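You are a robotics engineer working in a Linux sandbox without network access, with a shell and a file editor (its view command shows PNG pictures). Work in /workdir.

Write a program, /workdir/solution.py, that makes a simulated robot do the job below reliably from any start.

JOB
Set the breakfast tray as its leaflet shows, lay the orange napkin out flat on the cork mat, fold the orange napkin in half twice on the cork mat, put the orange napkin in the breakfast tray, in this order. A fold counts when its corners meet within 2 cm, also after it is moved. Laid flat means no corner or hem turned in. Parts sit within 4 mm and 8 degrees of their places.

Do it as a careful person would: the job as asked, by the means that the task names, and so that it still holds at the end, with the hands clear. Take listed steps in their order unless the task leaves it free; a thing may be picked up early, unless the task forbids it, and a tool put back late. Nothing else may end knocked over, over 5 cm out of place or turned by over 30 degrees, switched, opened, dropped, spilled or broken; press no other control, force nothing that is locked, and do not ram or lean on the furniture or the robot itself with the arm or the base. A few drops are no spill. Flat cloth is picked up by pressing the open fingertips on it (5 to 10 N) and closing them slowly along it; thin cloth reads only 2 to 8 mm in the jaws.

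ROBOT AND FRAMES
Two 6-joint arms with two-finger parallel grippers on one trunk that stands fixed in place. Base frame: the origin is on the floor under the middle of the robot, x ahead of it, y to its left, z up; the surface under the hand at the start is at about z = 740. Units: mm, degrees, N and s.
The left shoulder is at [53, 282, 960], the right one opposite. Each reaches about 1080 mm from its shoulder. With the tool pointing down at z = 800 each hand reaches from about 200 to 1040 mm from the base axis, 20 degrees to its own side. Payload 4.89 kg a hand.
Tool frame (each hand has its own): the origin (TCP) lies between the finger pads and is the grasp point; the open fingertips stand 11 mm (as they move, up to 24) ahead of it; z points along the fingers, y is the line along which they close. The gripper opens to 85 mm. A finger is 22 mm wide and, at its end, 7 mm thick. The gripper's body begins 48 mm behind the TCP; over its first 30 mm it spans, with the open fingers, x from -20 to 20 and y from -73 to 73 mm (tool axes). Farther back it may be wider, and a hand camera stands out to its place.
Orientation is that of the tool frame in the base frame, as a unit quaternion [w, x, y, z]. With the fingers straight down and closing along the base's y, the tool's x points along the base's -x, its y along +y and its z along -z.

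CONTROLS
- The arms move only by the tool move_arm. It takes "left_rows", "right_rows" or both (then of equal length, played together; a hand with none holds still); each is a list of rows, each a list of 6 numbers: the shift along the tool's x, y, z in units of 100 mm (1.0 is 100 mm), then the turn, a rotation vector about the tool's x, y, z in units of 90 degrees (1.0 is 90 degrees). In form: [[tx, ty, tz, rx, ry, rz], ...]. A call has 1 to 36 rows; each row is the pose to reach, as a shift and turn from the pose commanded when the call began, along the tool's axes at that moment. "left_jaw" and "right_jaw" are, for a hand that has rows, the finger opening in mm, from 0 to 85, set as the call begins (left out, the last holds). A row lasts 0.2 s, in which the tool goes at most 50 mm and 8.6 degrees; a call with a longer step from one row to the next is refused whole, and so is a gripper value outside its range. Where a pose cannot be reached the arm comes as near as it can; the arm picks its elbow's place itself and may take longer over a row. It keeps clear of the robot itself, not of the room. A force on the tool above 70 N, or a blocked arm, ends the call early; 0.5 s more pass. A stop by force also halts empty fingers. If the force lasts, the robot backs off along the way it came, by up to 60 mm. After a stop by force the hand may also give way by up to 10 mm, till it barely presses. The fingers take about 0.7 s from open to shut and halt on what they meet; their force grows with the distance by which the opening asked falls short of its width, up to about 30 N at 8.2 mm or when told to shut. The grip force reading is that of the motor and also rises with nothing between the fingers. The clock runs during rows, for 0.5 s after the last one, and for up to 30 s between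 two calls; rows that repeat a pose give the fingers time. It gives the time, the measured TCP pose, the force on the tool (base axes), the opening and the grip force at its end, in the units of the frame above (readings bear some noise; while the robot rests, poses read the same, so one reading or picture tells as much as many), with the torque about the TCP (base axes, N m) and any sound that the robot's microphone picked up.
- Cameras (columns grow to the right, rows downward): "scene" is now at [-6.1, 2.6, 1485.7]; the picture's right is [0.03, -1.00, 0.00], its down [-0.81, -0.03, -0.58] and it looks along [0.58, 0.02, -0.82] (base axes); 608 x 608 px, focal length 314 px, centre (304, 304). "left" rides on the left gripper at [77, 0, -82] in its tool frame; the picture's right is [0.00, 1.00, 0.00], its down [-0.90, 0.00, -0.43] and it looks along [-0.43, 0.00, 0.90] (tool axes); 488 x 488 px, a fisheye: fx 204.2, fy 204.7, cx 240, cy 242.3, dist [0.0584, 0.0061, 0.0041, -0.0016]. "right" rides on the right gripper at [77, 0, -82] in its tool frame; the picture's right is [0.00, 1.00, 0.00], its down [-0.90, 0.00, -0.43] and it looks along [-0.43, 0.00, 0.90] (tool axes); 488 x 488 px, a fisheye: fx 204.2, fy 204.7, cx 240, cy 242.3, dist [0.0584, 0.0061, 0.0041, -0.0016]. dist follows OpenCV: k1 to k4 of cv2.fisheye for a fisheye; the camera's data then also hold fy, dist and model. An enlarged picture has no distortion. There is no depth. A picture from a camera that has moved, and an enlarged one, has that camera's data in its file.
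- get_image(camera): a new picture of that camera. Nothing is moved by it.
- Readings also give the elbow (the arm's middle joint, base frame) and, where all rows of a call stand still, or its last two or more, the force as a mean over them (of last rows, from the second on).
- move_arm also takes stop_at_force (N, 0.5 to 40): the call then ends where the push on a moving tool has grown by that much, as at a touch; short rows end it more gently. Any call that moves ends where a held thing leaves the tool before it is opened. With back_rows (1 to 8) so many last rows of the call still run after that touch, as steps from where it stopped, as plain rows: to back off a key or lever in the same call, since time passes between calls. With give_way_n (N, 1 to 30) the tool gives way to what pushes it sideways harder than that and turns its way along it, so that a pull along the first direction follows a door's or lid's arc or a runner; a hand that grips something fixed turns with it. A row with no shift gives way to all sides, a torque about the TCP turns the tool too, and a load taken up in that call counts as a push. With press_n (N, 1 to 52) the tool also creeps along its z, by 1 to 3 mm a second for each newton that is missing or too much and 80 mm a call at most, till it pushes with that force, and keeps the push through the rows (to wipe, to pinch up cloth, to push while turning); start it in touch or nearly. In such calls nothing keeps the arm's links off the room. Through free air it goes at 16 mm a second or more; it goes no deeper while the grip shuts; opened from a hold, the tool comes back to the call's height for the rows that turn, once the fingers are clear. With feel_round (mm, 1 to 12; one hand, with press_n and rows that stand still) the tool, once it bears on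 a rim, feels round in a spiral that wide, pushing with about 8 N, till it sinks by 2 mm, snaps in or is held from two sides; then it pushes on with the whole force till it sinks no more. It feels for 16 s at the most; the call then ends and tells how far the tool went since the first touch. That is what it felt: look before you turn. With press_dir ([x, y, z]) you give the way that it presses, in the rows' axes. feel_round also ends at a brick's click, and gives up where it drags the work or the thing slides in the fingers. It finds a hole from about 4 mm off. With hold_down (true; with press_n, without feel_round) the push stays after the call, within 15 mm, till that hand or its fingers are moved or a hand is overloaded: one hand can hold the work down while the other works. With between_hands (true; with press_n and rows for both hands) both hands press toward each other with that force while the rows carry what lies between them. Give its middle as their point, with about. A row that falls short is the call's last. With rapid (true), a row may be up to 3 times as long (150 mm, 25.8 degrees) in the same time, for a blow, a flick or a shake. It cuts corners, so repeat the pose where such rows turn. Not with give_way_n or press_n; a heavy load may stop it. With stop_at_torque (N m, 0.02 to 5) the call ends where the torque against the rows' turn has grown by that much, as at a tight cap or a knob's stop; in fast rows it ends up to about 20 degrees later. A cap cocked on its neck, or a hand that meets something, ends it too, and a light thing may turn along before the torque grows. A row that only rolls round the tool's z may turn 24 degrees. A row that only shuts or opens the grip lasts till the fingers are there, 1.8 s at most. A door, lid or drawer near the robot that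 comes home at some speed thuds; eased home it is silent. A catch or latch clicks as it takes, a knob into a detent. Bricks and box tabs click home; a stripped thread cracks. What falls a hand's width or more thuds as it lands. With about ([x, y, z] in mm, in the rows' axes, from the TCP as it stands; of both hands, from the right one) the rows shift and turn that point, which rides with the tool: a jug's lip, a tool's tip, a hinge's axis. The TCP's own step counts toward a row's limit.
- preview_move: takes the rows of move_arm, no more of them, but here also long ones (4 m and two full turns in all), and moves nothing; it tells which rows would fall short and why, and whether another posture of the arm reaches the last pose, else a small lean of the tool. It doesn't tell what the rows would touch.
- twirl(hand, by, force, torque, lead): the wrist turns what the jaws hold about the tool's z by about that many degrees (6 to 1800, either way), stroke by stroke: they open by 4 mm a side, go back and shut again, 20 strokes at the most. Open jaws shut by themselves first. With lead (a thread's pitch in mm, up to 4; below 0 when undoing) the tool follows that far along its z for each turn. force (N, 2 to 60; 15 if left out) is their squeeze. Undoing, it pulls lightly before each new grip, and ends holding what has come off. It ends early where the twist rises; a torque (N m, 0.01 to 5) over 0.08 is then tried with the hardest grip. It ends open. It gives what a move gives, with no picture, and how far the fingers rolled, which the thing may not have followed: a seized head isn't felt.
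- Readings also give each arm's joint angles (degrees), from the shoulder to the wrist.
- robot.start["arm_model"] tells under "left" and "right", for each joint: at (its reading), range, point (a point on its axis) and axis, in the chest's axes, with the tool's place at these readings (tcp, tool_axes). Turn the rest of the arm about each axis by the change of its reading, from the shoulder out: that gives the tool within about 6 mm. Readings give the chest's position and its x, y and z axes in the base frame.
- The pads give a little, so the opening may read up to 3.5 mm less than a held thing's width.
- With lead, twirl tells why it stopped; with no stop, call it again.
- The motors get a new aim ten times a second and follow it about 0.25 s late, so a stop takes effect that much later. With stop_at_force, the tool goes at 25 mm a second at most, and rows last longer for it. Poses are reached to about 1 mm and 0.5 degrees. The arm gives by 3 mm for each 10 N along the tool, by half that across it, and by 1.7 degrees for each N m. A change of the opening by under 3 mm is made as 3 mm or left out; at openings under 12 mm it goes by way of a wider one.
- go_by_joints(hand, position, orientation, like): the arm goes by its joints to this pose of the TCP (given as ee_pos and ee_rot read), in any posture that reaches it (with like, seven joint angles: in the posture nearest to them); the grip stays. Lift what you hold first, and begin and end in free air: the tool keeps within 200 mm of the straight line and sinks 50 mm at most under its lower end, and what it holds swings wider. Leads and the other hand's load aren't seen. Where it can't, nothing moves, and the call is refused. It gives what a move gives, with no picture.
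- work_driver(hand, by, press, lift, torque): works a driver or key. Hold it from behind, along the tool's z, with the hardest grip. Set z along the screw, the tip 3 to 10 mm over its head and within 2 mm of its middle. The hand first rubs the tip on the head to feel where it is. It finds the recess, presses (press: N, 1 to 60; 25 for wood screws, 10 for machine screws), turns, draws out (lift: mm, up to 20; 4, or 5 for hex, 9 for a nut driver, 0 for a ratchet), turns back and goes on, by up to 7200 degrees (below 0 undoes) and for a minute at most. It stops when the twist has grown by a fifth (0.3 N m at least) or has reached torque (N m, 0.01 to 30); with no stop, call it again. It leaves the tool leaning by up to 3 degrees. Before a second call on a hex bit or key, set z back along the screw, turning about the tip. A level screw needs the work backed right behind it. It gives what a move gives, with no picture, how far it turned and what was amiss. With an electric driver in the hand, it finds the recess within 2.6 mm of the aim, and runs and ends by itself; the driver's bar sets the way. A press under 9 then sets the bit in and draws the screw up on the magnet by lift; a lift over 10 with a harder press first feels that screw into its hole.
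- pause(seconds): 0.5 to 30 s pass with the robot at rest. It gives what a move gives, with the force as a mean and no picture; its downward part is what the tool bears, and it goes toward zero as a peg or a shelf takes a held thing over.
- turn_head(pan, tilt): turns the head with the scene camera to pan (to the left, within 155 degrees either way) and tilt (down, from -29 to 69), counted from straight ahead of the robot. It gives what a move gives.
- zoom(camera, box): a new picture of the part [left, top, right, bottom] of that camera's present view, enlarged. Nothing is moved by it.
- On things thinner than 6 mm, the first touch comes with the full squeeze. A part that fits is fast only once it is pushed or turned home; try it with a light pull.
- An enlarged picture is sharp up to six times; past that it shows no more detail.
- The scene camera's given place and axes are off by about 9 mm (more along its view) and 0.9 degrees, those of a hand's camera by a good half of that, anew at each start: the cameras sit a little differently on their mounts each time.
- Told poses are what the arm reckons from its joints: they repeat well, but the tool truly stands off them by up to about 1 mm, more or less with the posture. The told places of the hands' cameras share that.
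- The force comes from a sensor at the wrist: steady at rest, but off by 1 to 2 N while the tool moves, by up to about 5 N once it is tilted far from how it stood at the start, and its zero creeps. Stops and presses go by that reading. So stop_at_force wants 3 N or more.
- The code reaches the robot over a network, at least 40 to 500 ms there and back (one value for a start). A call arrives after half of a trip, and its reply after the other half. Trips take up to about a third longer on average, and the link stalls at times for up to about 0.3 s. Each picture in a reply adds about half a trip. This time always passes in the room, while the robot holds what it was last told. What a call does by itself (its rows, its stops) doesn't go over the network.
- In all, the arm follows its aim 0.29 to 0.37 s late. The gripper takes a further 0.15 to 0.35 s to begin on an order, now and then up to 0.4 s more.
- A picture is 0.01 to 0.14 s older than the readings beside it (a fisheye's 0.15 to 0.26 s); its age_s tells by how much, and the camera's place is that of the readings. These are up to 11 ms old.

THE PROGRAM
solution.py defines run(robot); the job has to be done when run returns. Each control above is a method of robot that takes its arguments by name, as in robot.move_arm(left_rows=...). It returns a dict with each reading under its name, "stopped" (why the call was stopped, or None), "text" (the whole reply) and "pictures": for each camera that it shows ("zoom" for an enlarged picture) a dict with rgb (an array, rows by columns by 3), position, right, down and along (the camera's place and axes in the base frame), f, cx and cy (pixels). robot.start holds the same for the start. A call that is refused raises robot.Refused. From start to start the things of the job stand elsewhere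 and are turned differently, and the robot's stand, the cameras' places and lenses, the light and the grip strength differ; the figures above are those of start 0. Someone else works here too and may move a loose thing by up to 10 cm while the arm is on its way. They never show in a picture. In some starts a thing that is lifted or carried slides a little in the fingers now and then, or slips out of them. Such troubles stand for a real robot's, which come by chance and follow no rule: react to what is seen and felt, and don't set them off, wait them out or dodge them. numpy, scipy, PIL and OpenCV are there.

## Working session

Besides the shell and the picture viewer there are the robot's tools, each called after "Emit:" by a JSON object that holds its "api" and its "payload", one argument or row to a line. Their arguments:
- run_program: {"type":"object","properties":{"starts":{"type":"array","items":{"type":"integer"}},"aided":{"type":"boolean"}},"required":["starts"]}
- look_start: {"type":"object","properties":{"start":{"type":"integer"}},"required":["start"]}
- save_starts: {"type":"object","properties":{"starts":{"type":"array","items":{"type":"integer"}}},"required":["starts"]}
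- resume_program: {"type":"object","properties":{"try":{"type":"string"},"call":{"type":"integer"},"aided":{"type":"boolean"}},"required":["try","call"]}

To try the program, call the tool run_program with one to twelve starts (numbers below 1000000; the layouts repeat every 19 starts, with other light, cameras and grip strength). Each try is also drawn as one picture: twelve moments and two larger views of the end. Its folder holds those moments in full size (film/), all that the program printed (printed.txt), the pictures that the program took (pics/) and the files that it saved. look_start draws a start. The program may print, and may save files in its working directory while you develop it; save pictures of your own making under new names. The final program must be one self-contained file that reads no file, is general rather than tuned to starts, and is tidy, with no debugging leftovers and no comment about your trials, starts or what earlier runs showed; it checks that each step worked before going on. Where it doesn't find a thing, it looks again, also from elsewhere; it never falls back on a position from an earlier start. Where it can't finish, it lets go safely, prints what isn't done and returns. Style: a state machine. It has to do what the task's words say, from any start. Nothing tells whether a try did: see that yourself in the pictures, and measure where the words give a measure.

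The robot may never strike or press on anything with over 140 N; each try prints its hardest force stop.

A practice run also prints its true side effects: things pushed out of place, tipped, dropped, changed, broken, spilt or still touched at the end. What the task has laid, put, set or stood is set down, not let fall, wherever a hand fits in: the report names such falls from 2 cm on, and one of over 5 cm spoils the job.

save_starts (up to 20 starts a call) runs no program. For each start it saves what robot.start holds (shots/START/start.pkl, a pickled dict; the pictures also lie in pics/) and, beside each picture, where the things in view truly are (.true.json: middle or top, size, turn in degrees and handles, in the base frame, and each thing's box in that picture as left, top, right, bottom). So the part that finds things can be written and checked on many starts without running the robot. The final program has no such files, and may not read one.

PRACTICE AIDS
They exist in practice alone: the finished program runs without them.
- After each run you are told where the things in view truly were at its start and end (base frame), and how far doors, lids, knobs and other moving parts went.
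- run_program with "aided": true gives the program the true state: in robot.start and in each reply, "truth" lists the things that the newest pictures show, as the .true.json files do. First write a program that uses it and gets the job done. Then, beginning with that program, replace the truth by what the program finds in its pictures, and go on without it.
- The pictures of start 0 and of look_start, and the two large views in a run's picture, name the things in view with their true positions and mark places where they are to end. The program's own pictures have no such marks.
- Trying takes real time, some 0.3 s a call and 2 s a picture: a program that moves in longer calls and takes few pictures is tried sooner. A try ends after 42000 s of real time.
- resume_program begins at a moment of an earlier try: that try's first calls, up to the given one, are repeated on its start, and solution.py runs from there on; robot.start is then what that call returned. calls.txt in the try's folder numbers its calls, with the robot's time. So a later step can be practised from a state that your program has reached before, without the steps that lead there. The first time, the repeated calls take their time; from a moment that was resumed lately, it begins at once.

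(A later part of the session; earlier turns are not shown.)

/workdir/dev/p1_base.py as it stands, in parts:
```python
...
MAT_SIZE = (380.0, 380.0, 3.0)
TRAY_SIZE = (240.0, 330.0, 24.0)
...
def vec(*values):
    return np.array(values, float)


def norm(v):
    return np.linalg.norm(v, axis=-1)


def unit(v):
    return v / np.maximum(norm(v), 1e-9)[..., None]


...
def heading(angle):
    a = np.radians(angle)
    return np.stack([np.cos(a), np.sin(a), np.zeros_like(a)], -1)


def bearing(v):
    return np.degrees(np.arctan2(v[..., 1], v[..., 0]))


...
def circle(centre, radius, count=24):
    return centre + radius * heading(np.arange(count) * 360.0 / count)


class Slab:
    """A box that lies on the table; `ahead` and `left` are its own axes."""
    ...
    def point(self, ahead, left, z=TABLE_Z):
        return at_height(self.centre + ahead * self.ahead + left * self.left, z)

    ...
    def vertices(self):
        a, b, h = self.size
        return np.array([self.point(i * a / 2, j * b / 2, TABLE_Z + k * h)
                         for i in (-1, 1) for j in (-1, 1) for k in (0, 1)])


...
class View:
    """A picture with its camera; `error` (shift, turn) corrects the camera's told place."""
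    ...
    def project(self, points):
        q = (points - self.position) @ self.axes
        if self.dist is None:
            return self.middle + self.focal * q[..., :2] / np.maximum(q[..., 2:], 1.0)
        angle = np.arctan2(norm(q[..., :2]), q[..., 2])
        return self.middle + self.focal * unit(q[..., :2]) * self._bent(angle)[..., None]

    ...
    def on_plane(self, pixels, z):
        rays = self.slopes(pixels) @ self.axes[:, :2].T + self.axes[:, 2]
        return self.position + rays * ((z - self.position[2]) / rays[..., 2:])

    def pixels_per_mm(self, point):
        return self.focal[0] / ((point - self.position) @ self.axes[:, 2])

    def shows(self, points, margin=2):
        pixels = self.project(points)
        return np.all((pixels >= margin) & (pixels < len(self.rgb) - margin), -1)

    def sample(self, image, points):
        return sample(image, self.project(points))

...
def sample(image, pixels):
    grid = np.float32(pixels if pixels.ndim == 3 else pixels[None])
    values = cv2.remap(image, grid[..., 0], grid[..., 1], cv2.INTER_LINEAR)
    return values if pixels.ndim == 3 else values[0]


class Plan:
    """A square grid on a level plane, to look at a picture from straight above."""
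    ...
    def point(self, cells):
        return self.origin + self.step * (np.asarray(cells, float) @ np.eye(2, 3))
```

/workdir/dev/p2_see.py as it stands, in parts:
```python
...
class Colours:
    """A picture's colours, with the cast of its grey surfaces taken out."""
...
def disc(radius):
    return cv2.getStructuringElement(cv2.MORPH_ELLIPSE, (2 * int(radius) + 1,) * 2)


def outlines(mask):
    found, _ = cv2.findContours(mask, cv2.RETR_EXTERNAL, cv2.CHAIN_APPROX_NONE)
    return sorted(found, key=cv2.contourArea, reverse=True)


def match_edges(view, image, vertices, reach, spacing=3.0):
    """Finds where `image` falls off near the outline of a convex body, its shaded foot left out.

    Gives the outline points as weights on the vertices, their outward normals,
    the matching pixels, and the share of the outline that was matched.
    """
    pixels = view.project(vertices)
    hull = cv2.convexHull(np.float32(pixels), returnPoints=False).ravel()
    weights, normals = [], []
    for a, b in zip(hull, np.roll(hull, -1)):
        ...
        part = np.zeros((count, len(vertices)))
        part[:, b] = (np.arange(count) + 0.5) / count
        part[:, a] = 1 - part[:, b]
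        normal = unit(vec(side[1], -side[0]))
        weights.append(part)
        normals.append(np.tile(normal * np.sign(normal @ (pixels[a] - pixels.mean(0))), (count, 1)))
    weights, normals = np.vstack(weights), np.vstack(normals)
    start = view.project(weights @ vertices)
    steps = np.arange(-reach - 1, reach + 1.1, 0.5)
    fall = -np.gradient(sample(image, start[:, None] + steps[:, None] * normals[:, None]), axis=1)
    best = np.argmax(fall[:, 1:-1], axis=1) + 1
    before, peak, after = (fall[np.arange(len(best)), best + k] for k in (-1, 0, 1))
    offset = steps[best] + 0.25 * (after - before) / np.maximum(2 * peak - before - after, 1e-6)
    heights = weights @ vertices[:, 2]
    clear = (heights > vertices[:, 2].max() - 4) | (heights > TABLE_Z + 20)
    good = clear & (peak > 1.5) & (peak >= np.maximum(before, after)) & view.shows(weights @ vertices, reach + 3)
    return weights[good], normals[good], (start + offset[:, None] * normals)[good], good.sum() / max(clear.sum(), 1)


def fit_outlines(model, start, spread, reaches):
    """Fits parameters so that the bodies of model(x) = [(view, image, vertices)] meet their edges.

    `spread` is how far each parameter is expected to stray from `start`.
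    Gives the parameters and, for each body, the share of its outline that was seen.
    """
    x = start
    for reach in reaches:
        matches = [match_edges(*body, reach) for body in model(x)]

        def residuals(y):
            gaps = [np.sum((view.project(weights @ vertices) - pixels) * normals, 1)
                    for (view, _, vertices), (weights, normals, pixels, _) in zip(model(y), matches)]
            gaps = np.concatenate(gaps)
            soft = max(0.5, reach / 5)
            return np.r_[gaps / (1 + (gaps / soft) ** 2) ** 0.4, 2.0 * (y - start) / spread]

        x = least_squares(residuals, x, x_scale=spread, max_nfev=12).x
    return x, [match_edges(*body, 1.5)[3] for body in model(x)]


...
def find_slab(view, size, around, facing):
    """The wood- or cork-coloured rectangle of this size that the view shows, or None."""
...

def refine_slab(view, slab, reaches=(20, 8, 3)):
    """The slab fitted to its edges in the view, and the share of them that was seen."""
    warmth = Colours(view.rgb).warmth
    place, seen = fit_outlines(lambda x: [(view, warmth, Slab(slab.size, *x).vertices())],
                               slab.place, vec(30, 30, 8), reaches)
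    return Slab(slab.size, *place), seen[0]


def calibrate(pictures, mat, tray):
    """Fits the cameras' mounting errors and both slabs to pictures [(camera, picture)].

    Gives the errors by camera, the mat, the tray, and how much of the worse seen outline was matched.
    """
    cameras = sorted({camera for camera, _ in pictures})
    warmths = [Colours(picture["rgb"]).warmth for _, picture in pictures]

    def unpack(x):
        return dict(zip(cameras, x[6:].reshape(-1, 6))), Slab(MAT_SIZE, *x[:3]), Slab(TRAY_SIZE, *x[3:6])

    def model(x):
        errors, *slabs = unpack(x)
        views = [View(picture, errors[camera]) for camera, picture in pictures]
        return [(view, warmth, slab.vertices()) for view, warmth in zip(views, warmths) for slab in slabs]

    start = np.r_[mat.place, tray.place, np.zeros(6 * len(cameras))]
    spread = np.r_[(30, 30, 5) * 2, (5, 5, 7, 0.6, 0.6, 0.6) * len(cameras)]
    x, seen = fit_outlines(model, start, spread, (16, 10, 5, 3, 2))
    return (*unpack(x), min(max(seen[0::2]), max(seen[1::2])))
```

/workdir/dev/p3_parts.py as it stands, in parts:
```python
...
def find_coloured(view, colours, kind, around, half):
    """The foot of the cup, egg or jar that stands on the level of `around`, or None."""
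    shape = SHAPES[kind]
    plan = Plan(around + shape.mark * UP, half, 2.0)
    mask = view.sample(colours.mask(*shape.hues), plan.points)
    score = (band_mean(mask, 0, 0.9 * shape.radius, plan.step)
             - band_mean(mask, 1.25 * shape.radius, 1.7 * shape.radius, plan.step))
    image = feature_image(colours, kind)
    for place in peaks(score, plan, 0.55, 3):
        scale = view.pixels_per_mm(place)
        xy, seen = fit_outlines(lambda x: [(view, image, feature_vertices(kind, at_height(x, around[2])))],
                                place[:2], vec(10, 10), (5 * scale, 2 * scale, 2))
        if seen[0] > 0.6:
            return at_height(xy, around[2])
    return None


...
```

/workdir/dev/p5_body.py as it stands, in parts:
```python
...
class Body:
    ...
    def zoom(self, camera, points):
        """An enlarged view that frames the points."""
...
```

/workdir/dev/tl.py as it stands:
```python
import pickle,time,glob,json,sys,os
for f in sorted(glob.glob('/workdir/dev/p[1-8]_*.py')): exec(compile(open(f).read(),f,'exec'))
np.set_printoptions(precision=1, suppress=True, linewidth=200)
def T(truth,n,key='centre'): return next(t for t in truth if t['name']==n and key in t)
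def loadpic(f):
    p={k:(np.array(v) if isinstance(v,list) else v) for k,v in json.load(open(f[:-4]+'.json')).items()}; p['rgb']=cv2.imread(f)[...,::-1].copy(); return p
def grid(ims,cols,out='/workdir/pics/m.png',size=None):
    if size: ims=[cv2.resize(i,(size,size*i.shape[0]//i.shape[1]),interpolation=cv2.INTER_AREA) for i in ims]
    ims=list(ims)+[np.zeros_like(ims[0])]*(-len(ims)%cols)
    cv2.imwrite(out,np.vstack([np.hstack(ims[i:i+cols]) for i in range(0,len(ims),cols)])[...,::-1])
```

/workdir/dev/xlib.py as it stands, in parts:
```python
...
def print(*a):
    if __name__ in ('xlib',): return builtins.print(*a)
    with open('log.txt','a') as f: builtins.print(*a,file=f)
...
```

```bash
cd /workdir; head -30 runs/007_start1/log.txt | cut -c1-250; ls runs/007_start1/pics | grep png | head -14; for s in 2 10 14; do grep -A0 "calibrate " runs/007_start$s/log.txt | cut -c1-300; done; cat runs/007_start1/pics/010_zoom.json | tr -d ' \n'
```

```text
STATE find_mat
  [1 3.7s r9] move_arm l_rows=14 r_rows=14 | l [458.6, 580.4, 1119.8] o85.1 g0.1 F[0.1, -0.4, -0.5] | r [457.4, -581.6, 1120.4] o85.1 g0.0 F[0.4, 0.6, 0.4]
     nap [[615, 467, 745], [640, 379, 741], [657, 536, 756], [644, 545, 741]] 0.2 796.0
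  [2 5.2s r13] turn_head pan=-0.1 tilt=48.0
  [3 5.2s r15] get_image camera=scene PIC1
STATE find_tray
  [4 9.4s r21] move_arm r_rows=13 r_jaw=85.0 | r [683.7, -193.7, 1048.8] o85.1 g0.0 F[-0.4, -0.2, 0.2]
  [5 9.4s r22] get_image camera=right PIC2
STATE calibrate_cameras
  [6 9.4s r24] zoom camera=right PIC3
  [7 9.4s r26] zoom camera=scene PIC4
  [8 15.1s r32] move_arm r_rows=14 | r [498.6, -69.5, 898.9] o85.1 g0.1 F[0.4, 0.3, 0.1]
  [9 15.1s r33] zoom camera=right PIC5
  [10 19.5s r39] move_arm r_rows=14 | r [562.6, 7.2, 865.0] o85.1 g0.0 F[0.0, -0.2, 0.0]
  [11 19.5s r41] zoom camera=right PIC6
  [12 24.8s r48] move_arm r_rows=18 | r [471.7, 83.0, 900.5] o85.1 g0.0 F[0.4, 0.3, -0.1]
  [13 24.8s r49] zoom camera=right PIC7
    -> calibrate ({'right': [1.007, 4.744, -0.913, -0.275, 0.099, 0.039], 'scene': [-4.286, -3.521, -2.611, 1.243, -0.469, -0.189]}, [666.26, 172.09, 0.26], [692.48, -213.68, 0.21], np.float64(1.0))
STATE choose_part
STATE search_parts
  [14 31.0s r58] move_arm r_rows=18 r_jaw=85.0 | r [698.8, -213.0, 1021.4] o85.1 g0.0 F[0.2, 0.6, 0.1]
  [15 31.0s r60] zoom camera=right PIC8
    -> find_things [('pot', [533.4, -64.9, 740.0])]
  [16 31.0s r62] zoom camera=right PIC9
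    -> find_things [('cup', [503.3, -274.9, 740.0]), ('egg', [521.2, -389.6, 740.0]), ('pot', [517.1, -185.4, 740.0])]
  [17 31.0s r65] zoom camera=right PIC10
    -> find_things [('egg', [521.0, -389.7, 740.0])]
  [18 31.0s r67] zoom camera=right PIC11
    -> find_things []
  [19 31.0s r70] zoom camera=right PIC12
000_left.png
000_right.png
000_scene.png
004_scene.png
006_right.png
007_zoom.png
008_zoom.png
011_zoom.png
014_zoom.png
017_zoom.png
020_zoom.png
021_zoom.png
022_zoom.png
023_zoom.png
    -> calibrate ({'right': [3.876, 0.641, -2.257, -0.478, -0.352, 0.155], 'scene': [2.097, 0.829, -14.35, 0.942, 0.597, -0.154]}, [612.08, -16.16, 0.01], [636.9, -409.24, -0.03], np.float64(1.0))
    -> calibrate ({'right': [-1.43, 2.983, -0.102, -0.499, 0.246, -0.524], 'scene': [-2.211, 1.077, 4.273, -0.321, 0.349, 0.103]}, [462.03, 125.82, 0.2], [487.89, -259.85, 0.14], np.float64(1.0))
    -> calibrate ({'right': [1.977, 3.376, -1.424, 0.227, 0.121, -0.232], 'scene': [-3.675, -0.364, -2.351, -0.344, -0.16, 0.336]}, [663.0, -487.59, -45.06], [407.38, -777.41, -45.06], np.float64(1.0))cat: runs/007_start1/pics/010_zoom.json: No such file or directory
```

```bash
cd /workdir; cat > dev/t6.py <<'E'
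exec(open('/workdir/dev/tl.py').read())
ims=[]
for s in (1,2):
    d=f'/workdir/runs/007_start{s}/'
    fs=sorted(glob.glob(d+'pics/*zoom.png'))[:5]
    pics=[('scene' if i==1 else 'right',loadpic(f)) for i,f in enumerate(fs)]
    err,m,t=pickle.load(open(d+'cal.pkl','rb'))
    for c,p in pics:
        v=View(p,err[c]); im=p['rgb'].copy(); w=Colours(p['rgb']).warmth
        for sl in (Slab(MAT_SIZE,*m),Slab(TRAY_SIZE,*t)):
            h=cv2.convexHull(np.float32(v.project(sl.vertices())))
            cv2.polylines(im,[np.int32(h*16)],True,(0,0,255),1,cv2.LINE_AA,4)
            r=match_edges(v,w,sl.vertices(),2)
            for q in r[2]: cv2.circle(im,np.int32(q),2,(0,255,0),-1)
            print(s,c,len(r[2]),round(r[3],2))
        ims.append(im)
grid(ims,5,size=360)
E
python3 dev/t6.py
```

```text
1 right 158 0.34
1 right 372 1.0
1 scene 402 1.0
1 scene 31 0.21
1 right 47 0.1
1 right 0 0.0
1 right 98 0.2
1 right 0 0.0
1 right 44 0.09
1 right 0 0.0
2 right 35 0.08
2 right 377 1.0
2 scene 415 1.0
2 scene 35 0.24
2 right 50 0.1
2 right 0 0.0
2 right 57 0.12
2 right 0 0.0
2 right 52 0.11
2 right 0 0.0
```

View /workdir/pics/m.png

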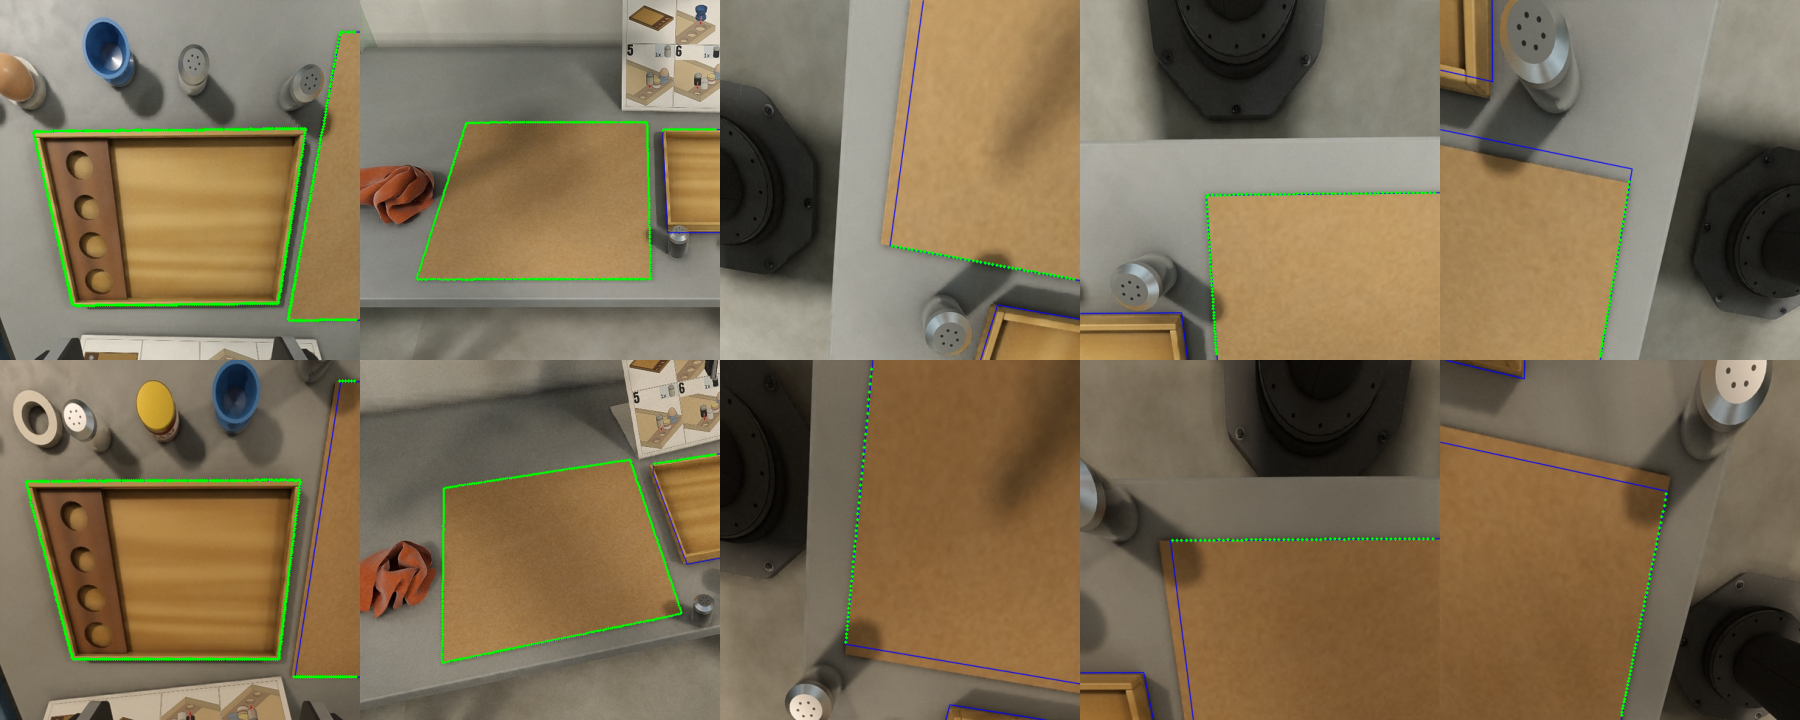

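```bash
cd /workdir; python3 - <<'E'
import re
s=open('dev/p2_see.py').read()
s=s.replace("""    for reach in reaches:
        matches = [match_edges(*body, reach) for body in model(x)]

        def residuals(y):
            gaps = [np.sum((view.project(weights @ vertices) - pixels) * normals, 1)
                    for (view, _, vertices), (weights, normals, pixels, _) in zip(model(y), matches)]
            gaps = np.concatenate(gaps)
            soft = max(0.5, reach / 5)""","""    for reach in reaches:
        matches = [match_edges(*body, reach) for body in model(x)]

        def residuals(y):
            gaps = [np.sum((view.project(weights @ vertices) - pixels) * normals, 1)
                    for (view, _, vertices), (weights, normals, pixels, _) in zip(model(y), matches)]
            gaps = np.concatenate(gaps)
            soft = max(0.5, reach / 2)""")
s=s.replace("return x, [match_edges(*body, 1.5)[3] for body in model(x)]","return x, [match_edges(*body, 0.7)[3] for body in model(x)]")
s=s.replace("""    steps = np.arange(-reach - 1, reach + 1.1, 0.5)
""","""    reach = max(1.5, reach * view.pixels_per_mm(vertices[:, 2].max()))
    steps = np.arange(-reach - 1, reach + 1.1, 0.5)
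""")
s=s.replace("view.shows(weights @ vertices, reach + 3)\n    return weights[good], normals[good], (start + offset[:, None] * normals)[good], good.sum() / max(clear.sum(), 1)",
"view.holds(found, 4)\n    return weights[good], normals[good], found[good], good.sum() / max(clear.sum(), 1)")
s=s.replace("    heights = weights @ vertices[:, 2]\n","    found = start + offset[:, None] * normals\n    heights = weights @ vertices[:, 2]\n")
s=s.replace("(16, 10, 5, 3, 2)","(22, 14, 7, 3, 1.5, 1)").replace("reaches=(20, 8, 3)","reaches=(12, 4, 1.5)")
s=s.replace("falls off near the outline of a convex body, its shaded foot left out.","falls off within `reach` of a convex body's outline, its shaded foot left out.")
open('dev/p2_see.py','w').write(s)
s=open('dev/p1_base.py').read()
s=s.replace("""    def pixels_per_mm(self, point):
        return self.focal[0] / ((point - self.position) @ self.axes[:, 2])

    def shows(self, points, margin=2):
        pixels = self.project(points)
        return np.all((pixels >= margin) & (pixels < len(self.rgb) - margin), -1)
""","""    def pixels_per_mm(self, z):
        \"\"\"The scale, in the picture's middle, of things at this height.\"\"\"
        return self.focal[0] * self.axes[2, 2] / (z - self.position[2])

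    def holds(self, pixels, margin=2):
        return np.all((pixels >= margin) & (pixels < len(self.rgb) - margin), -1)

    def shows(self, points, margin=2):
        return self.holds(self.project(points), margin)
""")
open('dev/p1_base.py','w').write(s)
s=open('dev/p3_parts.py').read()
s=s.replace("        scale = view.pixels_per_mm(place)\n","").replace("(5 * scale, 2 * scale, 2)","(5, 2, 0.7)")
open('dev/p3_parts.py','w').write(s)
E
cat > dev/t6.py <<'E'
exec(open('/workdir/dev/tl.py').read())
ims=[]
for s in (1,2,10,14):
    d=f'/workdir/runs/007_start{s}/'
    fs=sorted(glob.glob(d+'pics/*zoom.png'))[:5]
    pics=[('scene' if i==1 else 'right',loadpic(f)) for i,f in enumerate(fs)]
    fac=-35 if s==14 else 0
    mat=find_slab(View(loadpic(d+'pics/004_scene.png')),MAT_SIZE,700*heading(fac),fac)
    tray=find_slab(View(loadpic(sorted(glob.glob(d+'pics/*right.png'))[1])),TRAY_SIZE,mat.point(0,-350),mat.yaw)
    t0=time.time(); err,m,t,seen=calibrate(pics,mat,tray)
    print(s,mat.place,tray.place,np.round(m.place,2).tolist(),np.round(t.place,2).tolist(),np.round(err['right'],2).tolist(),err['scene'],seen,time.time()-t0)
    pickle.dump((err,m.place,t.place),open(d+'cal2.pkl','wb'))
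    for c,p in pics:
        v=View(p,err[c]); im=p['rgb'].copy(); w=Colours(p['rgb']).warmth; o=[]
        for sl in (m,t):
            h=cv2.convexHull(np.float32(v.project(sl.vertices())))
            cv2.polylines(im,[np.int32(h*16)],True,(0,0,255),1,cv2.LINE_AA,4)
            r=match_edges(v,w,sl.vertices(),1)
            for q in r[2]: cv2.circle(im,np.int32(q),2,(0,255,0),-1)
            g=np.sum((v.project(r[0]@sl.vertices())-r[2])*r[1],1)/v.pixels_per_mm(750)
            if len(g): o.append('%d: %.2f %.2f'%(len(g),np.median(g),np.median(abs(g))))
        print('    ',c,o)
        ims.append(im)
grid(ims,5,size=300)
E
python3 dev/t6.py
```

```text
1 [635. 157.   0.] [ 688.5 -216.     0. ] [662.41, 176.59, 0.34] [689.08, -209.1, 0.3] [5.08, 1.3, -2.44, -0.32, 0.18, -0.02] [-7.  -1.  -4.9  1.2 -0.6 -0.3] 1.0 1.0415756702423096
     right ['159: 0.08 0.14', '372: -0.01 0.12']
     scene ['402: -0.01 0.09', '32: 0.10 0.10']
     right ['91: -0.01 0.07']
     right ['99: 0.04 0.08']
     right ['83: -0.03 0.05']Traceback (most recent call last):
  File "/workdir/dev/t6.py", line 8, in <module>
    mat=find_slab(View(loadpic(d+'pics/004_scene.png')),MAT_SIZE,700*heading(fac),fac)
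                       ~~~~~~~^^^^^^^^^^^^^^^^^^^^^^^^
  File "<string>", line 6, in loadpic
FileNotFoundError: [Errno 2] No such file or directory: '/workdir/runs/007_start2/pics/004_scene.json'
```

```bash
cd /workdir; sed -i "s#loadpic(d+'pics/004_scene.png')#loadpic(sorted(glob.glob(d+'pics/*scene.png'))[1])#" dev/t6.py; python3 dev/t6.py; for s in 1 2 10 14; do python3 -c "
import json
for t in json.load(open('shots/$s/pics/000_scene.true.json'))['things']:
    if t['name'] in('cork mat','breakfast tray'): print(t.get('top',t.get('centre')),t['yaw'],end=' ')
print()"; done
```

```text
1 [635. 157.   0.] [ 688.5 -216.     0. ] [662.41, 176.59, 0.34] [689.08, -209.1, 0.3] [5.08, 1.3, -2.44, -0.32, 0.18, -0.02] [-7.  -1.  -4.9  1.2 -0.6 -0.3] 1.0 1.0821800231933594
     right ['159: 0.08 0.14', '372: -0.01 0.12']
     scene ['402: -0.01 0.09', '32: 0.10 0.10']
     right ['91: -0.01 0.07']
     right ['99: 0.04 0.08']
     right ['83: -0.03 0.05']
2 [599.  -2.   0.] [ 636.  -412.5    0. ] [612.17, -24.2, -0.03] [636.95, -409.8, -0.04] [4.64, 0.33, -1.99, -0.51, -0.51, 0.08] [  7.6  -0.2 -13.4   1.    0.7  -0.2] 1.0 0.9713459014892578
     right ['160: 0.07 0.15', '377: 0.01 0.10']
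     scene ['415: 0.03 0.12', '39: 0.05 0.08']
     right ['116: 0.01 0.06']
     right ['103: -0.05 0.05']
     right ['100: 0.00 0.04']
10 [469.  131.3   0.8] [ 481.  -261.1    0. ] [462.01, 125.85, 0.21] [487.92, -259.83, 0.15] [-1.44, 2.94, -0.1, -0.51, 0.25, -0.53] [-2.2  1.1  4.3 -0.3  0.3  0.1] 1.0 1.0631470680236816
     right ['176: 0.10 0.18', '362: -0.05 0.16']
     scene ['450: -0.01 0.10', '27: 0.02 0.04']
     right ['110: -0.01 0.08']
     right ['103: 0.03 0.12']
     right ['101: -0.06 0.11']
14 [ 670.4 -498.   -45. ] [ 404.4 -779.   -45. ] [662.99, -487.6, -45.06] [407.36, -777.45, -45.06] [2.01, 3.36, -1.46, 0.22, 0.12, -0.24] [-3.5 -0.2 -2.3 -0.3 -0.2  0.3] 0.9975429975429976 1.1364970207214355
     right ['142: 0.05 0.14', '360: -0.02 0.13']
     scene ['406: -0.01 0.09', '17: 0.05 0.06']
     right ['111: -0.01 0.08']
     right ['102: -0.04 0.08']
     right ['99: 0.08 0.09']
[663.0, 175.0, 743.0] -90.0 [688.0, -170.0, 746.0] -90.0 [688.0, -210.0, 752.0] -90.0 
[613.0, -25.0, 743.0] -90.0 [638.0, -370.0, 746.0] -90.0 [638.0, -410.0, 752.0] -90.0 
[463.0, 125.0, 743.0] -90.0 [488.0, -220.0, 746.0] -90.0 [488.0, -260.0, 752.0] -90.0 
[663.0, -486.0, 743.0] -135.0 [437.0, -748.0, 746.0] -135.0 [409.0, -776.0, 752.0] -135.0 
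```

```bash
cd /workdir
cat > dev/p4_cloth.py <<'E'

# ------------------------------------------------------------------ napkin

NAPKIN_SIDE = 280.0

# inward: the bearing that halves the corner's angle; index: its place on the outline.
Corner = namedtuple("Corner", "tip inward angle index")


class Cloth:
    """The napkin's outline on the mat's level, as points 1 mm apart."""

    def __init__(self, outline):
        closed = np.vstack([outline, outline[:1]])
        along = np.r_[0, np.cumsum(norm(np.diff(closed, axis=0)))]
        self.outline = np.column_stack([np.interp(np.arange(along[-1]), along, c) for c in closed.T])
        flat = np.float32(self.outline[:, :2])
        moments = cv2.moments(flat)
        self.area = moments["m00"]
        self.centre = vec(moments["m10"] / self.area, moments["m01"] / self.area, outline[0, 2])

    def stretch(self, index, first, last):
        return self.outline[(index + np.linspace(first, last, abs(last - first) + 1).astype(int)) % len(self.outline)]

    def bends(self, span=24):
        """The inner angle at each point of the outline."""
        before, after = (np.roll(self.outline, k, axis=0) - self.outline for k in (span, -span))
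        angle = (bearing(before) - bearing(after)) % 360
        return angle if np.mean(angle) < 180 else 360 - angle

    def corner(self, index):
        tip = self.outline[index]
        sides = [unit(self.stretch(index, 22 * k, 40 * k).mean(0) - self.stretch(index, 4 * k, 22 * k).mean(0))
                 for k in (-1, 1)]
        inward = unit(sides[0] + sides[1])
        near = self.stretch(index, -10, 10)
        tip = tip + inward * ((near - tip) @ inward).min()
        return Corner(tip, bearing(inward), np.degrees(np.arccos(sides[0] @ sides[1])), index)

    def corners(self, widest=125):
        bends = self.bends()
        sharpest = np.min([np.roll(bends, k) for k in range(-18, 19)], axis=0)
        return [self.corner(index) for index in np.flatnonzero((bends == sharpest) & (bends < widest))]

    def farthest_corner(self, direction):
        corners = self.corners() or [self.corner(int(np.argmax(self.outline @ direction)))]
        return max(corners, key=lambda corner: corner.tip @ direction)


def find_cloth(view, around, half):
    """The largest orange patch within `half` of a place, or None."""
    plan = Plan(around, half, half / 500)
    mask = view.sample(255 * Colours(view.rgb).mask(-5, 24.5, 0.28), plan.points) > 127
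    mask = cv2.morphologyEx(np.uint8(mask), cv2.MORPH_CLOSE, disc(2))
    found = outlines(cv2.morphologyEx(mask, cv2.MORPH_OPEN, disc(2)))
    if not found or cv2.contourArea(found[0]) * plan.step ** 2 < 400:
        return None
    return Cloth(plan.point(found[0][::4, 0]))

E
cat > dev/t7.py <<'E'
exec(open('/workdir/dev/tl.py').read())
def draw(view,cl):
    im=view.rgb.copy(); cv2.polylines(im,[np.int32(view.project(cl.outline))],True,(0,0,255),1)
    for c in cl.corners():
        a,b=np.int32(view.project(np.array([c.tip,c.tip+25*heading(c.inward)])))
        cv2.line(im,a,b,(0,255,0),2); cv2.putText(im,'%d'%c.angle,a,0,.6,(255,255,255),2)
    return im
if __name__=='__main__':
  ims=[]
  for s in (0,1,3,4,5,6,7,8):
    fs=sorted(glob.glob(f'/workdir/runs/005_start{s}/pics/*zoom.png'))
    for f in (fs[0],fs[-1]):
        v=View(loadpic(f)); cl=find_cloth(v,v.on_plane(vec(304,304),744),400); ims.append(draw(v,cl)[120:490])
  grid(ims,4,size=420)
E
python3 dev/t7.py
```

```text
(no output)
```

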